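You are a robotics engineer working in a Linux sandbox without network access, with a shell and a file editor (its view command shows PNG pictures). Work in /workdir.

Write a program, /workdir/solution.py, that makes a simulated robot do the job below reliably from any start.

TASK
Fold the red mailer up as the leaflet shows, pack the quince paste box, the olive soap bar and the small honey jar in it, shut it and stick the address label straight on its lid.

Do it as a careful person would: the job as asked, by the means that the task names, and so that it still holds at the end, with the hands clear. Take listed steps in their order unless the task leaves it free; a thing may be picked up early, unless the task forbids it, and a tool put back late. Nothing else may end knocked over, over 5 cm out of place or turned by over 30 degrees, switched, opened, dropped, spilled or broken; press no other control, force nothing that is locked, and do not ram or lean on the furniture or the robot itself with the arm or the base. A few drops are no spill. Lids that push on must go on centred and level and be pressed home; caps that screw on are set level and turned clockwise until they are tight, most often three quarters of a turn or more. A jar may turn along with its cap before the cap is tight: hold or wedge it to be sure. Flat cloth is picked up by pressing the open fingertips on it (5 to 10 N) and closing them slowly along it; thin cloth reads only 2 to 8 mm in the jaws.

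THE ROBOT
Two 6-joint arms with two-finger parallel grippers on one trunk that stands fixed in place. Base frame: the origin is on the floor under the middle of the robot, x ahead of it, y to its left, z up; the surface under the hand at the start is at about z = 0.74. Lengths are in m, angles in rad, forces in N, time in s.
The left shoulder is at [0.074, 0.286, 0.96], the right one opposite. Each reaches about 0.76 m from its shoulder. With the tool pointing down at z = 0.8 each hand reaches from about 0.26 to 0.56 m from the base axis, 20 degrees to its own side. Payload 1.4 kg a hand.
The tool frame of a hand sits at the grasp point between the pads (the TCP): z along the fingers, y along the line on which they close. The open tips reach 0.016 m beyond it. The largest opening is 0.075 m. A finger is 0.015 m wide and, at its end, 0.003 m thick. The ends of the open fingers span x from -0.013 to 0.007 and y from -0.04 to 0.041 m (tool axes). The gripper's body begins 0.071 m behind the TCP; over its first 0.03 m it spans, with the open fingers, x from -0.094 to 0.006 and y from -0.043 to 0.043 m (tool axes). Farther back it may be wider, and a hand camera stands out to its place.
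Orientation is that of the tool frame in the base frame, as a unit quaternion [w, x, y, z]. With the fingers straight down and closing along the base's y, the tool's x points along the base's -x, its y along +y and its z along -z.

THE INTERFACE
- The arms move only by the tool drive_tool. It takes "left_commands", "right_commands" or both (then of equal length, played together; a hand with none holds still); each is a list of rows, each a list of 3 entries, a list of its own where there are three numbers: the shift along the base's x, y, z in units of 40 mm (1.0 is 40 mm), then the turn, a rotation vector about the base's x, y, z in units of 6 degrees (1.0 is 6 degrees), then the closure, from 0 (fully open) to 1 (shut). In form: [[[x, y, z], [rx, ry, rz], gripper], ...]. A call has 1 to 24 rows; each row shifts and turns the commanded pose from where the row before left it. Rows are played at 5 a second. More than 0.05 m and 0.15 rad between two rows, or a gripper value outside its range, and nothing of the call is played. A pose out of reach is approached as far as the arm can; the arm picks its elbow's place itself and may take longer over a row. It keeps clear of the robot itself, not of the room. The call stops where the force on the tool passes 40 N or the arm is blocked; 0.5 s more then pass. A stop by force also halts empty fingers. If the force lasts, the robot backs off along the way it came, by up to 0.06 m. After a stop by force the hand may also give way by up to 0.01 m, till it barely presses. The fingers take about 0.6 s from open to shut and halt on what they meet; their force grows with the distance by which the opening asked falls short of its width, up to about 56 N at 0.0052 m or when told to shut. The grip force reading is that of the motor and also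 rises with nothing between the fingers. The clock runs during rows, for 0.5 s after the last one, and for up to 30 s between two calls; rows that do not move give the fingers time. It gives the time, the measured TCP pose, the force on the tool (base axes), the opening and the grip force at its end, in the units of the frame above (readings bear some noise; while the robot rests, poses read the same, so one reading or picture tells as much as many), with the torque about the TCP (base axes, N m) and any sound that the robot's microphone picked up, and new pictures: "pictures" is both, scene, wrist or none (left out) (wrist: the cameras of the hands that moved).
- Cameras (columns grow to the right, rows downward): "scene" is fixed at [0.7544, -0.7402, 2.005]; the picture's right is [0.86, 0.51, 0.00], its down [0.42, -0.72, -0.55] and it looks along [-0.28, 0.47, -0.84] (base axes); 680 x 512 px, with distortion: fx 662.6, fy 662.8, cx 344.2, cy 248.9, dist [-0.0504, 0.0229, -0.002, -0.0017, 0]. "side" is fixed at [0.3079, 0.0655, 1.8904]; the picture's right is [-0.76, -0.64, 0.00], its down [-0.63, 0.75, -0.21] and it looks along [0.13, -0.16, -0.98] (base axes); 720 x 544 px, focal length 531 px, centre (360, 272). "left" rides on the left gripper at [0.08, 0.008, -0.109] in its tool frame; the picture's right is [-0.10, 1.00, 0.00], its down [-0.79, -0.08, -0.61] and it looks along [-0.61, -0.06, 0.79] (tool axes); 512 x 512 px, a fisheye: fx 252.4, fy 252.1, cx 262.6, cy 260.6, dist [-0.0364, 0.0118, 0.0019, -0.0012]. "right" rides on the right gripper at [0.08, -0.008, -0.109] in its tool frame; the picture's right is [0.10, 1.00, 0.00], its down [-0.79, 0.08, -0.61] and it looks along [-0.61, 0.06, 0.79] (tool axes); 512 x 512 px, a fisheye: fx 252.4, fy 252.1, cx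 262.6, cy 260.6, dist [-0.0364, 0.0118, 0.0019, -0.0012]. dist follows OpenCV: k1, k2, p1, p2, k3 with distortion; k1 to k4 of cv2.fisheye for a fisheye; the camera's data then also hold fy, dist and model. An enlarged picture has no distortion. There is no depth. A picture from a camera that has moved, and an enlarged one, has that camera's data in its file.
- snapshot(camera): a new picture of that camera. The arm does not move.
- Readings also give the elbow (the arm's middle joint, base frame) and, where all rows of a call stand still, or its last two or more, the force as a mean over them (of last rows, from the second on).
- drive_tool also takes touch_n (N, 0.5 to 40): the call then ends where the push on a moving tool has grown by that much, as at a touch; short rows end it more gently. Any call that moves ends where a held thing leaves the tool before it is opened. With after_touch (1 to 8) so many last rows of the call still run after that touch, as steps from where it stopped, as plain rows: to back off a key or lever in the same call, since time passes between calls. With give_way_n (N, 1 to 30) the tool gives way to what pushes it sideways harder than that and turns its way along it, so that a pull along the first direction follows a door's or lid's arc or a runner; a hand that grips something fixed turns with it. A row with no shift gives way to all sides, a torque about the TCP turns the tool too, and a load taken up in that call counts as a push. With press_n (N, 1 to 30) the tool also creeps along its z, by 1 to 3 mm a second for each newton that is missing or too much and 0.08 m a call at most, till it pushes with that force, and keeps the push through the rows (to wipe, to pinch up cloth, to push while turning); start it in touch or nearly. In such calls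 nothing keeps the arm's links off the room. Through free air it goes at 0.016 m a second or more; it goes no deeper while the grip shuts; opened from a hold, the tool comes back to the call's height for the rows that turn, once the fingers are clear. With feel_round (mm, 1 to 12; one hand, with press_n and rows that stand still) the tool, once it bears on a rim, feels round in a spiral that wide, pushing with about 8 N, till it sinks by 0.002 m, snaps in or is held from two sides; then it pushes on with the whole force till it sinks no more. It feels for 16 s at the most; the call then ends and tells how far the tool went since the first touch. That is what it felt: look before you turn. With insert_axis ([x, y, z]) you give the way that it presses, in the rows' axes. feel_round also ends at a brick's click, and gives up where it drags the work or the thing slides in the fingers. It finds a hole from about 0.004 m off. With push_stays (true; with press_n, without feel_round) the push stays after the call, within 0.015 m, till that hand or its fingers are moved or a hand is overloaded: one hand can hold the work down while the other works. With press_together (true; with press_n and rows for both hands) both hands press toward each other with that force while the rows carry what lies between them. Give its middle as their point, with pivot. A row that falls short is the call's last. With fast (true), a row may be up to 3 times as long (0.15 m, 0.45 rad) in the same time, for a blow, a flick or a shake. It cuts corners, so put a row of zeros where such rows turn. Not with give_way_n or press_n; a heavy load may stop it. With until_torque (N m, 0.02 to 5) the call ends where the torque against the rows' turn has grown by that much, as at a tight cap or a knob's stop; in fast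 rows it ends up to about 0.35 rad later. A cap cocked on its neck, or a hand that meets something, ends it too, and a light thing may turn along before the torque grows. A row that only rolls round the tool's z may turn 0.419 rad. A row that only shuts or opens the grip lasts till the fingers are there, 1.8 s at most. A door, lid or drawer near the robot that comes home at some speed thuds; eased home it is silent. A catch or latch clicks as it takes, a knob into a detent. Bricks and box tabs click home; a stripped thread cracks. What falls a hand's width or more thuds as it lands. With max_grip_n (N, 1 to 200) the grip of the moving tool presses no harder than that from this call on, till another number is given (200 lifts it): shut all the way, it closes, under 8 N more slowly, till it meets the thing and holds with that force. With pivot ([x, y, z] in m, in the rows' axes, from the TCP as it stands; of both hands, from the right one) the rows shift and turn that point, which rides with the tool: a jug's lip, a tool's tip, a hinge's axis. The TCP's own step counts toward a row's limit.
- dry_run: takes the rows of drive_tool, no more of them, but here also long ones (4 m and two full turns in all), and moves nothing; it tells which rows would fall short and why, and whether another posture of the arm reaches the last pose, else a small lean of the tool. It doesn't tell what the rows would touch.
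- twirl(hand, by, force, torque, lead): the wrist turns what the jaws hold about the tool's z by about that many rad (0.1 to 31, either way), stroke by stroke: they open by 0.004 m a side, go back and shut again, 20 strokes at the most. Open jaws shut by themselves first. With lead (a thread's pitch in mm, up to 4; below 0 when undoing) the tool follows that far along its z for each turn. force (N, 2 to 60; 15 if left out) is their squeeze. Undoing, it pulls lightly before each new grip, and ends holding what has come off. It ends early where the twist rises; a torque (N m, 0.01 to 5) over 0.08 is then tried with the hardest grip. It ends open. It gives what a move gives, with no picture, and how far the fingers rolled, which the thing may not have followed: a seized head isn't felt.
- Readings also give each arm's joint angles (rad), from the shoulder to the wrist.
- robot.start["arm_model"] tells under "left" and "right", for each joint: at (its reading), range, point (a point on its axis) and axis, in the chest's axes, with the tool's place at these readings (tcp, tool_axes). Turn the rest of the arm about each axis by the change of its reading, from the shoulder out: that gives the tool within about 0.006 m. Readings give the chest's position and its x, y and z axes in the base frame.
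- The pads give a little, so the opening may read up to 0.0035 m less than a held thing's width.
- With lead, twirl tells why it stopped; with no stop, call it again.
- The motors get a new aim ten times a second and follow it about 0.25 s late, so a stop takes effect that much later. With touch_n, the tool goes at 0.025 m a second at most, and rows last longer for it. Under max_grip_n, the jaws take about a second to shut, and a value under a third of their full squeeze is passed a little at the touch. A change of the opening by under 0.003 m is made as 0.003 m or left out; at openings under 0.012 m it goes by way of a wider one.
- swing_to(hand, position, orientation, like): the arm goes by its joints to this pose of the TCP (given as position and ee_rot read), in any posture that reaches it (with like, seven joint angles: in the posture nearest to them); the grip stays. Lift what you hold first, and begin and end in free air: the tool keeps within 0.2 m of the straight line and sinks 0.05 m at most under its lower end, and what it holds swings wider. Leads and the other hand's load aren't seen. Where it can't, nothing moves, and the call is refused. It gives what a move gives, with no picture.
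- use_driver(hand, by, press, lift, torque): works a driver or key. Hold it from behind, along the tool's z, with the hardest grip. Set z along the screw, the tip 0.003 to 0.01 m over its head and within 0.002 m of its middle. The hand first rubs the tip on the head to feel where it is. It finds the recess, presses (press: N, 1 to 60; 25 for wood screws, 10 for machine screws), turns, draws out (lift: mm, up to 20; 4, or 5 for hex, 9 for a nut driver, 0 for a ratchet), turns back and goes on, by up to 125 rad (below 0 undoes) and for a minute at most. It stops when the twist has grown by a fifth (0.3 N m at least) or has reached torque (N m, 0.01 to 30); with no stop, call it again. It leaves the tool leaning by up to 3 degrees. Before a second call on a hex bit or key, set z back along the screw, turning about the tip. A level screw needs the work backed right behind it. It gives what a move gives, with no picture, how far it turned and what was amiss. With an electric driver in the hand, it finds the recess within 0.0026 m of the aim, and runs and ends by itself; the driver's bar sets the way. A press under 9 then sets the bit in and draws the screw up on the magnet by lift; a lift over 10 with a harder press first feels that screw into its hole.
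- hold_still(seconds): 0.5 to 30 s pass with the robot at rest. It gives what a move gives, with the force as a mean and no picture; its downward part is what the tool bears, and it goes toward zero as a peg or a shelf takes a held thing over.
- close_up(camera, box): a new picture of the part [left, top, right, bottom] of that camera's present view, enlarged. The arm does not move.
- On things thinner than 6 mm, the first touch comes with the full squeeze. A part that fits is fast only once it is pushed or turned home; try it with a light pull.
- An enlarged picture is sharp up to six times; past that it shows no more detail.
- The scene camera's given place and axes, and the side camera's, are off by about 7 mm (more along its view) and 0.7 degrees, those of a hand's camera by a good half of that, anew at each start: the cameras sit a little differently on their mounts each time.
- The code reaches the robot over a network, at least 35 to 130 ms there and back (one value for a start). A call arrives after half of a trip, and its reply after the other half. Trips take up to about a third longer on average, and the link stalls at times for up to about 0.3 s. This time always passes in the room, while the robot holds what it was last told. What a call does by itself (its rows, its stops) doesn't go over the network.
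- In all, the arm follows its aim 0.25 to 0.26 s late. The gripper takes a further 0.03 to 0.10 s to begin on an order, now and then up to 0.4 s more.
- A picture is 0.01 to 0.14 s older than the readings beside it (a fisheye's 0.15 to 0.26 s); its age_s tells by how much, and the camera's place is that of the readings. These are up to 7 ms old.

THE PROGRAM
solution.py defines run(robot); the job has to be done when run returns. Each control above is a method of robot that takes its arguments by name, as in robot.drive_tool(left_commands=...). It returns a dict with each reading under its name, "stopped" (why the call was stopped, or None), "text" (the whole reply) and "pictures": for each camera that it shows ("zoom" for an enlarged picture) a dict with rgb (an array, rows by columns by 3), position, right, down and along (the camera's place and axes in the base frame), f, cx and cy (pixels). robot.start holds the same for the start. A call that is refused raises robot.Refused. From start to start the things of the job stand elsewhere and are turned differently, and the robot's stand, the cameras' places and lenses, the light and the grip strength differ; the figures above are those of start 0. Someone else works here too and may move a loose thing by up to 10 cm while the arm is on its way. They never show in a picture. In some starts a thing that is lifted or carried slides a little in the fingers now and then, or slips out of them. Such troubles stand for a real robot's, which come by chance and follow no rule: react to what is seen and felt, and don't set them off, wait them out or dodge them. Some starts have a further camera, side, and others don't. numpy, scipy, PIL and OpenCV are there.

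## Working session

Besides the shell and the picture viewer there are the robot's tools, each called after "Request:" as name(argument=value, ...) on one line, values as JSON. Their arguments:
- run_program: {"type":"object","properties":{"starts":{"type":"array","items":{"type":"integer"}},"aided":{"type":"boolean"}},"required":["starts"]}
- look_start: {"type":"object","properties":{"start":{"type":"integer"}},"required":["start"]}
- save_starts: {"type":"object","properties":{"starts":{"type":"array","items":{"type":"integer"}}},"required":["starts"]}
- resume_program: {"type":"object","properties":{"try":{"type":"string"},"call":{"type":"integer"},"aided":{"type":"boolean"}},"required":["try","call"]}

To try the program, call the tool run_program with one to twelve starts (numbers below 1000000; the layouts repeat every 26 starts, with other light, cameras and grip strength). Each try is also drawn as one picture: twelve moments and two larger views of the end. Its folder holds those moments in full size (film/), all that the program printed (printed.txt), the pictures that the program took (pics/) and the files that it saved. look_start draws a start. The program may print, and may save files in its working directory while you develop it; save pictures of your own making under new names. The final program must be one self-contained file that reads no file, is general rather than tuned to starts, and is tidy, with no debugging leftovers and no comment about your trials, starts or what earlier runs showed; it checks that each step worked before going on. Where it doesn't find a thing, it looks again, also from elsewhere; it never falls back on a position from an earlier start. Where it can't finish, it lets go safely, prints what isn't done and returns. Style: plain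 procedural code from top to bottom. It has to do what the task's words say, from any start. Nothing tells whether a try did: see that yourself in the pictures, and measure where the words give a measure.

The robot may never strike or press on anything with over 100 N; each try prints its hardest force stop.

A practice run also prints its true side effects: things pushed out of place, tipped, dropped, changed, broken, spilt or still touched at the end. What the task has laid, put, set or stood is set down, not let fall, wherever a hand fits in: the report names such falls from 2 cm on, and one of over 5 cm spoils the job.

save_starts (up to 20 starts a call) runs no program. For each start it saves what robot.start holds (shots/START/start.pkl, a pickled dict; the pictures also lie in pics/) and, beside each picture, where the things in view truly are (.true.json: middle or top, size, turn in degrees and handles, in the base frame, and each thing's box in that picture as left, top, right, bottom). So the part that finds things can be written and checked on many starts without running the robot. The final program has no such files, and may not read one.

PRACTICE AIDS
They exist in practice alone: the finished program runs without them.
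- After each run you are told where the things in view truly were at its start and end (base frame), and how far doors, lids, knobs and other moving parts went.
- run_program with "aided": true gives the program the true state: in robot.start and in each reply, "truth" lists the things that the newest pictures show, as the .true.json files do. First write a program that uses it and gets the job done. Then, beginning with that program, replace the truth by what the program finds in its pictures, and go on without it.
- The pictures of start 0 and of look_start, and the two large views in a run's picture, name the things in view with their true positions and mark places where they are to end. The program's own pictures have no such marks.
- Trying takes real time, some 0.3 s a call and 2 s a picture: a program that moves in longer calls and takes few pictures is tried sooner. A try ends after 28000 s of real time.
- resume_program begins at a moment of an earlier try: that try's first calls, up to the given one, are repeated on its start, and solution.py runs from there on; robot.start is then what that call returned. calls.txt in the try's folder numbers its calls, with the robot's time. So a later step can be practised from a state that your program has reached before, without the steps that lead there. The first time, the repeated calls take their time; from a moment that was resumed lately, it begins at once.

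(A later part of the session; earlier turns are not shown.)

View /workdir/runs/002_start0/pics/001_zoom.png

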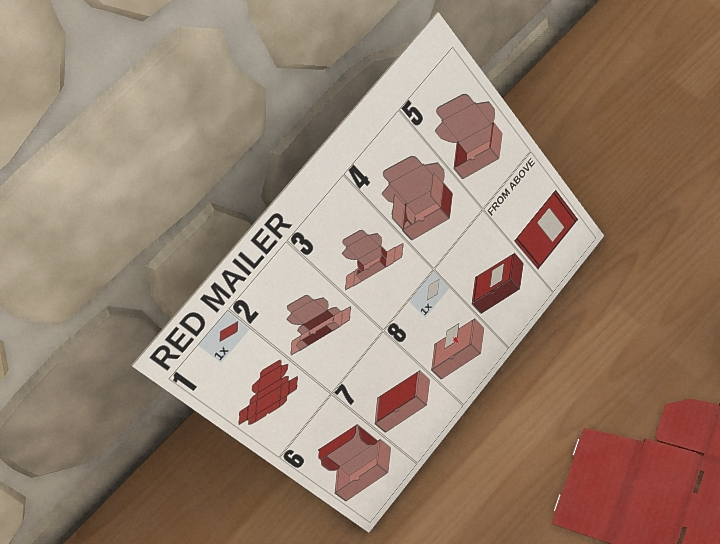

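View /workdir/runs/002_start0/pics/002_zoom.png

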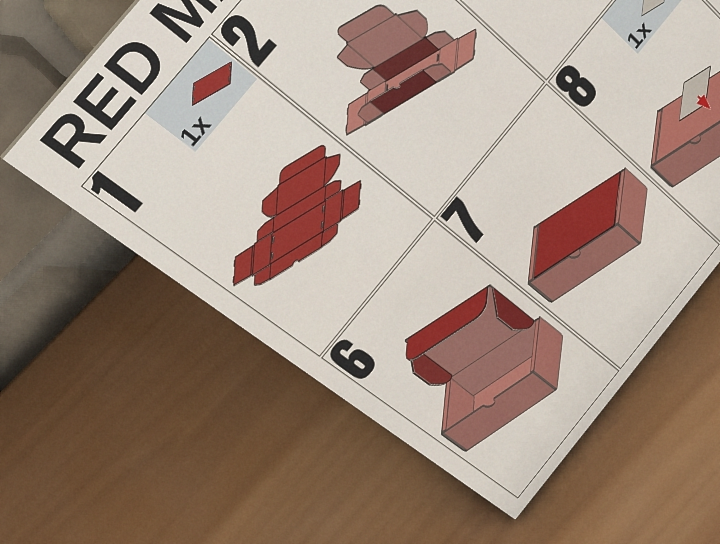

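View /workdir/runs/002_start0/pics/003_zoom.png

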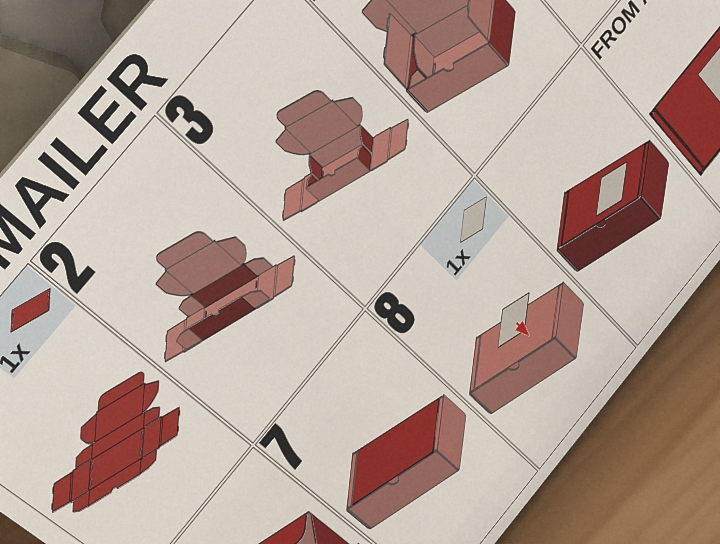

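View /workdir/runs/002_start0/pics/004_zoom.png

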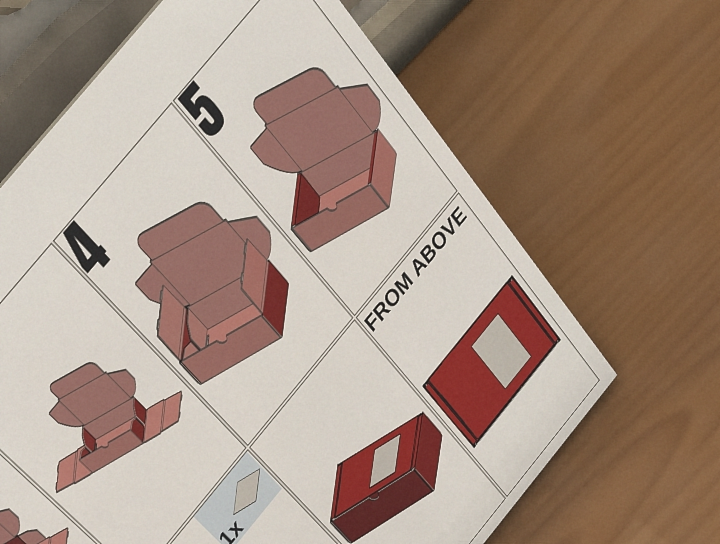

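View /workdir/runs/002_start0/pics/006_zoom.png

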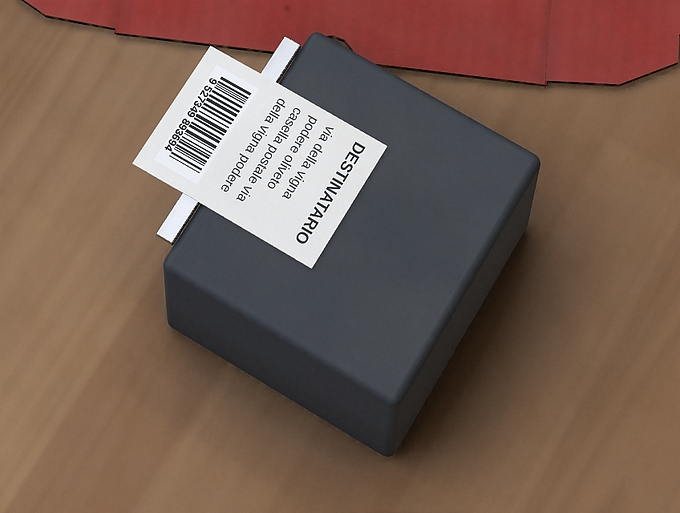

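View /workdir/runs/002_start0/pics/009_zoom.png

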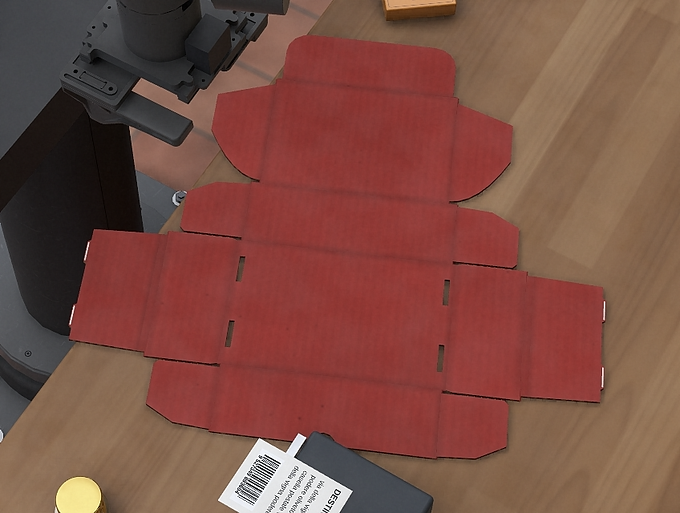

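```bash
cd /workdir; cat > ov.py <<'EOF'
import pickle, json, numpy as np, cv2, glob
ims=[]
for s in range(20):
    d=pickle.load(open(f'shots/{s}/start.pkl','rb'))
    T={}
    for f in glob.glob(f'shots/{s}/pics/*.true.json'):
        j=json.load(open(f))
        if s==0 and 'scene' in f: print(json.dumps(j)[:1500])
        for t in (j if isinstance(j,list) else j.get('things',[])): T[t['name']]=t
    print(s, list(d['pictures'].keys()), d['pictures']['scene']['position'], d['left_position'], d['right_position'], d['chest position'])
    for n,t in T.items():
        if 'moves' not in t: print('    ',n, t.get('centre',t.get('top')), t.get('size'), t.get('yaw'))
    ims.append(d['pictures']['scene']['rgb'][:,:,::-1])
for k in range(0,20,4):
    cv2.imwrite(f'pics/ov{k}.png', np.vstack([np.hstack(ims[k:k+2]),np.hstack(ims[k+2:k+4])]))
EOF
python3 ov.py
```

```text
{"time_s": 0.0, "things": [{"name": "red mailer", "centre": [0.453, -0.154, 0.741], "size": [0.196, 0.123, 0.003], "yaw": 24.0, "tilt": 0, "foot_top_z": [0.74, 0.743], "box": [310, 289, 408, 351]}, {"name": "quince paste box", "centre": [0.344, 0.191, 0.749], "size": [0.07, 0.045, 0.018], "yaw": 38.0, "tilt": 0, "foot_top_z": [0.74, 0.758], "box": [376, 177, 408, 198]}, {"name": "red mailer inside", "top": [0.452, -0.15, 0.743], "size": [0.152, 0.096], "yaw": 24.0}, {"name": "olive soap bar", "centre": [0.383, 0.371, 0.749], "size": [0.065, 0.042, 0.018], "yaw": -172.0, "tilt": 0, "foot_top_z": [0.74, 0.758], "box": [424, 136, 454, 159]}, {"name": "small honey jar", "centre": [0.367, -0.42, 0.759], "size": [0.044, 0.044, 0.038], "yaw": -92.0, "tilt": 0, "foot_top_z": [0.74, 0.778], "box": [243, 385, 266, 411]}, {"name": "address label", "centre": [0.514, -0.346, 0.815], "size": [0.06, 0.085, 0.0], "yaw": -90.0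, "tilt": 0, "foot_top_z": [0.814, 0.816], "box": [310, 370, 365, 418]}, {"name": "red mailer left lid wing", "centre": [0.278, -0.028, 0.741], "handles": [[0.252, -0.025, 0.741]], "moves": "turns", "axis": [-0.4, 0.92, 0.0], "pivot": [0.3, -0.021, 0.741], "now": 0.0, "shut_open": [90.0, 0.0], "box": [307, 224, 334, 264]}, {"name": "red mailer tuck flap", "centre": [0.344, 0.096, 0.741], "handles": [[0.336, 0.114, 0.741]], "moves": "turns", "axis": [0.92, 0.4, 0.0], "pivot": [0.355, 0.07, 0.741], "now": -0.0, "shut_open": [90.0, 0.0], "box": [337, 204, 407, 230]}, {"name
0 ['scene', 'right', 'left', 'side'] [ 0.7544 -0.7402  2.005 ] [0.269, 0.0513, 0.9548] [0.2763, -0.1875, 1.009] [-0.0001, -0.0001, 0.96]
     red mailer [0.453, -0.154, 0.741] [0.196, 0.123, 0.003] 24.0
     quince paste box [0.344, 0.191, 0.749] [0.07, 0.045, 0.018] 38.0
     red mailer inside [0.452, -0.15, 0.743] [0.152, 0.096] 24.0
     olive soap bar [0.383, 0.371, 0.749] [0.065, 0.042, 0.018] -172.0
     small honey jar [0.367, -0.42, 0.759] [0.044, 0.044, 0.038] -92.0
     address label [0.514, -0.346, 0.815] [0.06, 0.085, 0.0] -90.0
1 ['scene', 'right', 'left', 'side'] [ 0.2932 -0.5653  1.623 ] [0.3221, 0.2305, 1.0149] [0.2917, -0.416, 0.9744] [0.0, 0.0, 0.96]
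     red mailer [0.394, 0.096, 0.741] [0.196, 0.123, 0.003] -92.0
     quince paste box [0.406, 0.411, 0.749] [0.07, 0.045, 0.018] -14.0
     red mailer inside [0.398, 0.096, 0.743] [0.152, 0.096] -92.0
     olive soap bar [0.543, 0.502, 0.749] [0.065, 0.042, 0.018] -22.0
     small honey jar [0.51, -0.222, 0.759] [0.044, 0.044, 0.038] 172.0
     address label [0.674, -0.245, 0.815] [0.06, 0.085, 0.0] -92.0
2 ['scene', 'right', 'left', 'side'] [ 0.0974 -0.7364  1.4349] [0.3413, 0.5027, 0.9557] [0.3053, -0.1353, 0.9534] [-0.0001, 0.0001, 0.96]
     red mailer [0.468, -0.072, 0.741] [0.196, 0.123, 0.003] 74.0
     quince paste box [0.353, 0.354, 0.749] [0.07, 0.045, 0.018] -93.0
     red mailer inside [0.464, -0.07, 0.743] [0.152, 0.096] 74.0
     olive soap bar [0.607, 0.265, 0.749] [0.065, 0.042, 0.018] -76.0
     small honey jar [0.28, -0.373, 0.759] [0.044, 0.044, 0.038] -166.0
     address label [0.626, -0.261, 0.815] [0.06, 0.085, 0.0] -108.0
3 ['scene', 'right', 'left', 'side'] [-0.0145  0.8706  1.8719] [0.3529, 0.1792, 0.9533] [0.3084, -0.1195, 0.9545] [0.0001, 0.0001, 0.96]
     red mailer [0.332, 0.036, 0.741] [0.196, 0.123, 0.003] -80.0
     quince paste box [0.263, 0.446, 0.749] [0.07, 0.045, 0.018] 131.0
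     red mailer inside [0.336, 0.036, 0.743] [0.152, 0.096] -80.0
     olive soap bar [0.359, 0.36, 0.749] [0.065, 0.042, 0.018] -65.0
     small honey jar [0.247, -0.275, 0.759] [0.044, 0.044, 0.038] -104.0
     address label [0.333, -0.383, 0.815] [0.06, 0.085, 0.0] -110.0
4 ['scene', 'right', 'left', 'side'] [0.3704 0.7338 1.4032] [0.3159, 0.0996, 0.9545] [0.2902, -0.5591, 0.9535] [0.0001, 0.0, 0.96]
     red mailer [0.485, -0.035, 0.741] [0.196, 0.123, 0.003] -39.0
     quince paste box [0.537, 0.337, 0.749] [0.07, 0.045, 0.018] 136.0
     red mailer inside [0.487, -0.031, 0.743] [0.152, 0.096] -39.0
     olive soap bar [0.407, 0.228, 0.749] [0.065, 0.042, 0.018] -79.0
     small honey jar [0.456, -0.478, 0.759] [0.044, 0.044, 0.038] -63.0
     address label [0.647, -0.505, 0.815] [0.06, 0.085, 0.0] -54.0
5 ['scene', 'right', 'left', 'side'] [ 0.0526 -1.0778  1.6966] [0.3181, 0.1099, 0.9534] [0.2907, -0.1637, 1.0136] [0.0001, -0.0, 0.9601]
     red mailer [0.432, -0.016, 0.741] [0.196, 0.123, 0.003] -96.0
     quince paste box [0.474, 0.32, 0.749] [0.07, 0.045, 0.018] -131.0
     red mailer inside [0.436, -0.016, 0.743] [0.152, 0.096] -96.0
     olive soap bar [0.338, 0.244, 0.749] [0.065, 0.042, 0.018] 144.0
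     small honey jar [0.331, -0.386, 0.759] [0.044, 0.044, 0.038] 123.0
     address label [0.41, -0.524, 0.815] [0.06, 0.085, 0.0] -121.0
6 ['scene', 'right', 'left', 'side'] [0.2618 0.6992 1.4738] [0.2655, 0.0552, 0.9544] [0.3587, -0.2554, 0.953] [0.0001, 0.0, 0.9601]
     red mailer [0.38, -0.051, 0.741] [0.196, 0.123, 0.003] -84.0
     quince paste box [0.555, 0.309, 0.749] [0.07, 0.045, 0.018] 170.0
     red mailer inside [0.384, -0.051, 0.743] [0.152, 0.096] -84.0
     olive soap bar [0.338, 0.341, 0.749] [0.065, 0.042, 0.018] 68.0
     small honey jar [0.404, -0.472, 0.759] [0.044, 0.044, 0.038] -104.0
     address label [0.532, -0.446, 0.815] [0.06, 0.085, 0.0] -114.0
7 ['scene', 'right', 'left', 'side'] [-0.0041 -0.7769  1.3749] [0.2707, 0.0373, 0.9553] [0.3064, -0.248, 0.9533] [-0.0, 0.0, 0.9601]
     red mailer [0.542, -0.159, 0.741] [0.196, 0.123, 0.003] 87.0
     quince paste box [0.308, 0.205, 0.749] [0.07, 0.045, 0.018] -162.0
     red mailer inside [0.538, -0.158, 0.743] [0.152, 0.096] 87.0
     olive soap bar [0.444, 0.292, 0.749] [0.065, 0.042, 0.018] -176.0
     small honey jar [0.346, -0.325, 0.759] [0.044, 0.044, 0.038] -85.0
     address label [0.515, -0.49, 0.815] [0.06, 0.085, 0.0] -86.0
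8 ['scene', 'right', 'left', 'side'] [-0.3434 -0.7796  1.775 ] [0.2671, 0.0445, 0.9562] [0.3733, -0.2993, 0.954] [-0.0, 0.0001, 0.9601]
     red mailer [0.508, -0.128, 0.741] [0.196, 0.123, 0.003] 87.0
     quince paste box [0.355, 0.26, 0.749] [0.07, 0.045, 0.018] 117.0
     red mailer inside [0.504, -0.128, 0.743] [0.152, 0.096] 87.0
     olive soap bar [0.458, 0.299, 0.749] [0.065, 0.042, 0.018] 117.0
     small honey jar [0.291, -0.481, 0.759] [0.044, 0.044, 0.038] 89.0
     address label [0.378, -0.458, 0.815] [0.06, 0.085, 0.0] -102.0
     label feeder [0.417, -0.466, 0.777] [0.12, 0.118, 0.075] -102.0
9 ['scene', 'right', 'left', 'side'] [-0.1574 -1.3086  1.7571] [0.2622, 0.4599, 1.0102] [0.3148, -0.1073, 0.9894] [0.0, 0.0001, 0.9599]
     red mailer [0.554, -0.001, 0.741] [0.196, 0.123, 0.003] 65.0
     quince paste box [0.501, 0.35, 0.749] [0.07, 0.045, 0.018] 169.0
     red mailer inside [0.55, 0.0, 0.743] [0.152, 0.096] 65.0
     olive soap bar [0.68, 0.29, 0.749] [0.065, 0.042, 0.018] 136.0
     small honey jar [0.423, -0.263, 0.759] [0.044, 0.044, 0.038] 22.0
     address label [0.667, -0.373, 0.815] [0.06, 0.085, 0.0] -55.0
10 ['scene', 'right', 'left', 'side'] [0.4528 0.5449 1.6056] [0.2595, 0.092, 1.0103] [0.3341, -0.21, 0.953] [0.0, -0.0, 0.96]
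     red mailer [0.536, -0.037, 0.741] [0.196, 0.123, 0.003] 135.0
     quince paste box [0.523, 0.334, 0.749] [0.07, 0.045, 0.018] 30.0
     red mailer inside [0.534, -0.04, 0.743] [0.152, 0.096] 135.0
     olive soap bar [0.349, 0.268, 0.749] [0.065, 0.042, 0.018] 70.0
     small honey jar [0.338, -0.325, 0.759] [0.044, 0.044, 0.038] -6.0
     address label [0.462, -0.442, 0.815] [0.06, 0.085, 0.0] -67.0
     label feeder [0.499, -0.426, 0.777] [0.12, 0.118, 0.075] -67.0
11 ['scene', 'right', 'left', 'side'] [-0.0957 -0.8503  1.7484] [0.3075, 0.1276, 1.0019] [0.3488, -0.1836, 0.9539] [0.0, -0.0, 0.9598]
     red mailer [0.368, -0.014, 0.741] [0.196, 0.123, 0.003] 132.0
     quince paste box [0.593, 0.25, 0.749] [0.07, 0.045, 0.018] -162.0
     red mailer inside [0.365, -0.017, 0.743] [0.152, 0.096] 132.0
     olive soap bar [0.313, 0.327, 0.749] [0.065, 0.042, 0.018] 32.0
     small honey jar [0.545, -0.261, 0.759] [0.044, 0.044, 0.038] -147.0
     address label [0.344, -0.366, 0.815] [0.06, 0.085, 0.0] -111.0
     label feeder [0.382, -0.381, 0.777] [0.12, 0.118, 0.075] -111.0
12 ['scene', 'right', 'left', 'side'] [ 0.0827 -1.1277  1.5506] [0.2619, 0.0836, 0.9941] [0.3025, -0.1406, 0.9903] [0.0001, 0.0, 0.9601]
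     red mailer [0.482, -0.04, 0.741] [0.196, 0.123, 0.003] 130.0
     quince paste box [0.461, 0.26, 0.749] [0.07, 0.045, 0.018] 135.0
     red mailer inside [0.479, -0.042, 0.743] [0.152, 0.096] 130.0
     olive soap bar [0.297, 0.283, 0.749] [0.065, 0.042, 0.018] 57.0
     small honey jar [0.417, -0.441, 0.759] [0.044, 0.044, 0.038] -49.0
     address label [0.523, -0.316, 0.815] [0.06, 0.085, 0.0] -128.0
13 ['scene', 'right', 'left', 'side'] [0.8168 0.3401 1.653 ] [0.3199, 0.2344, 0.9526] [0.2689, 0.0049, 0.9541] [0.0001, -0.0001, 0.96]
     red mailer [0.396, 0.207, 0.741] [0.196, 0.123, 0.003] -169.0
     quince paste box [0.275, 0.379, 0.749] [0.07, 0.045, 0.018] 42.0
     red mailer inside [0.397, 0.203, 0.743] [0.152, 0.096] -169.0
     olive soap bar [0.437, 0.433, 0.749] [0.065, 0.042, 0.018] -71.0
     small honey jar [0.336, -0.226, 0.759] [0.044, 0.044, 0.038] 153.0
     address label [0.469, -0.307, 0.815] [0.06, 0.085, 0.0] -66.0
14 ['scene', 'right', 'left', 'side'] [ 0.3368 -0.8673  1.4274] [0.3089, 0.1208, 0.9534] [0.2919, -0.162, 0.974] [0.0001, 0.0, 0.9601]
     red mailer [0.464, -0.036, 0.741] [0.196, 0.123, 0.003] -51.0
     quince paste box [0.427, 0.401, 0.749] [0.07, 0.045, 0.018] 155.0
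     red mailer inside [0.467, -0.033, 0.743] [0.152, 0.096] -51.0
     olive soap bar [0.647, 0.26, 0.749] [0.065, 0.042, 0.018] 31.0
     small honey jar [0.362, -0.438, 0.759] [0.044, 0.044, 0.038] -132.0
     address label [0.49, -0.37, 0.815] [0.06, 0.085, 0.0] -88.0
15 ['scene', 'right', 'left', 'side'] [0.2628 0.0902 1.8878] [0.3429, 0.2002, 0.954] [0.3568, -0.1663, 0.9538] [0.0001, -0.0001, 0.9601]
     red mailer [0.404, 0.01, 0.741] [0.196, 0.123, 0.003] 118.0
     quince paste box [0.309, 0.451, 0.749] [0.07, 0.045, 0.018] -111.0
     red mailer inside [0.4, 0.008, 0.743] [0.152, 0.096] 118.0
     olive soap bar [0.422, 0.314, 0.749] [0.065, 0.042, 0.018] 2.0
     small honey jar [0.341, -0.347, 0.759] [0.044, 0.044, 0.038] 15.0
     address label [0.441, -0.369, 0.815] [0.06, 0.085, 0.0] -98.0
16 ['scene', 'right', 'left', 'side'] [0.1212 0.6607 1.4881] [0.2646, 0.0625, 0.9851] [0.245, -0.4805, 0.9868] [-0.0, -0.0001, 0.96]
     red mailer [0.391, -0.014, 0.741] [0.196, 0.123, 0.003] 126.0
     quince paste box [0.28, 0.32, 0.749] [0.07, 0.045, 0.018] 17.0
     red mailer inside [0.388, -0.017, 0.743] [0.152, 0.096] 126.0
     olive soap bar [0.461, 0.299, 0.749] [0.065, 0.042, 0.018] 142.0
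     small honey jar [0.593, -0.346, 0.759] [0.044, 0.044, 0.038] -55.0
     address label [0.352, -0.498, 0.815] [0.06, 0.085, 0.0] -105.0
     label feeder [0.391, -0.508, 0.777] [0.12, 0.118, 0.075] -105.0
17 ['scene', 'right', 'left', 'side'] [ 0.1514 -0.506   1.6521] [0.3285, 0.2191, 0.9531] [0.2668, -0.0629, 0.9528] [0.0002, 0.0, 0.9599]
     red mailer [0.415, 0.037, 0.741] [0.196, 0.123, 0.003] -175.0
     quince paste box [0.274, 0.394, 0.749] [0.07, 0.045, 0.018] 60.0
     red mailer inside [0.416, 0.033, 0.743] [0.152, 0.096] -175.0
     olive soap bar [0.406, 0.245, 0.749] [0.065, 0.042, 0.018] 100.0
     small honey jar [0.236, -0.146, 0.759] [0.044, 0.044, 0.038] 23.0
     address label [0.552, -0.362, 0.815] [0.06, 0.085, 0.0] -90.0
18 ['scene', 'right', 'left', 'side'] [0.1653 0.8559 1.801 ] [0.2951, 0.1591, 0.9856] [0.3171, -0.0987, 0.9541] [-0.0, -0.0002, 0.9601]
     red mailer [0.453, 0.078, 0.741] [0.196, 0.123, 0.003] -123.0
     quince paste box [0.529, 0.359, 0.749] [0.07, 0.045, 0.018] 42.0
     red mailer inside [0.457, 0.076, 0.743] [0.152, 0.096] -123.0
     olive soap bar [0.343, 0.304, 0.749] [0.065, 0.042, 0.018] -103.0
     small honey jar [0.343, -0.227, 0.759] [0.044, 0.044, 0.038] -114.0
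     address label [0.64, -0.295, 0.815] [0.06, 0.085, 0.0] -54.0
19 ['scene', 'right', 'left', 'side'] [ 0.2406 -0.7319  1.4905] [0.3544, 0.1738, 0.9534] [0.2635, -0.0841, 1.0201] [-0.0, 0.0, 0.96]
     red mailer [0.406, 0.058, 0.741] [0.196, 0.123, 0.003] -99.0
     quince paste box [0.624, 0.351, 0.749] [0.07, 0.045, 0.018] 177.0
     red mailer inside [0.41, 0.057, 0.743] [0.152, 0.096] -99.0
     olive soap bar [0.473, 0.417, 0.749] [0.065, 0.042, 0.018] -176.0
     small honey jar [0.384, -0.399, 0.759] [0.044, 0.044, 0.038] -126.0
     address label [0.669, -0.369, 0.815] [0.06, 0.085, 0.0] -63.0
```

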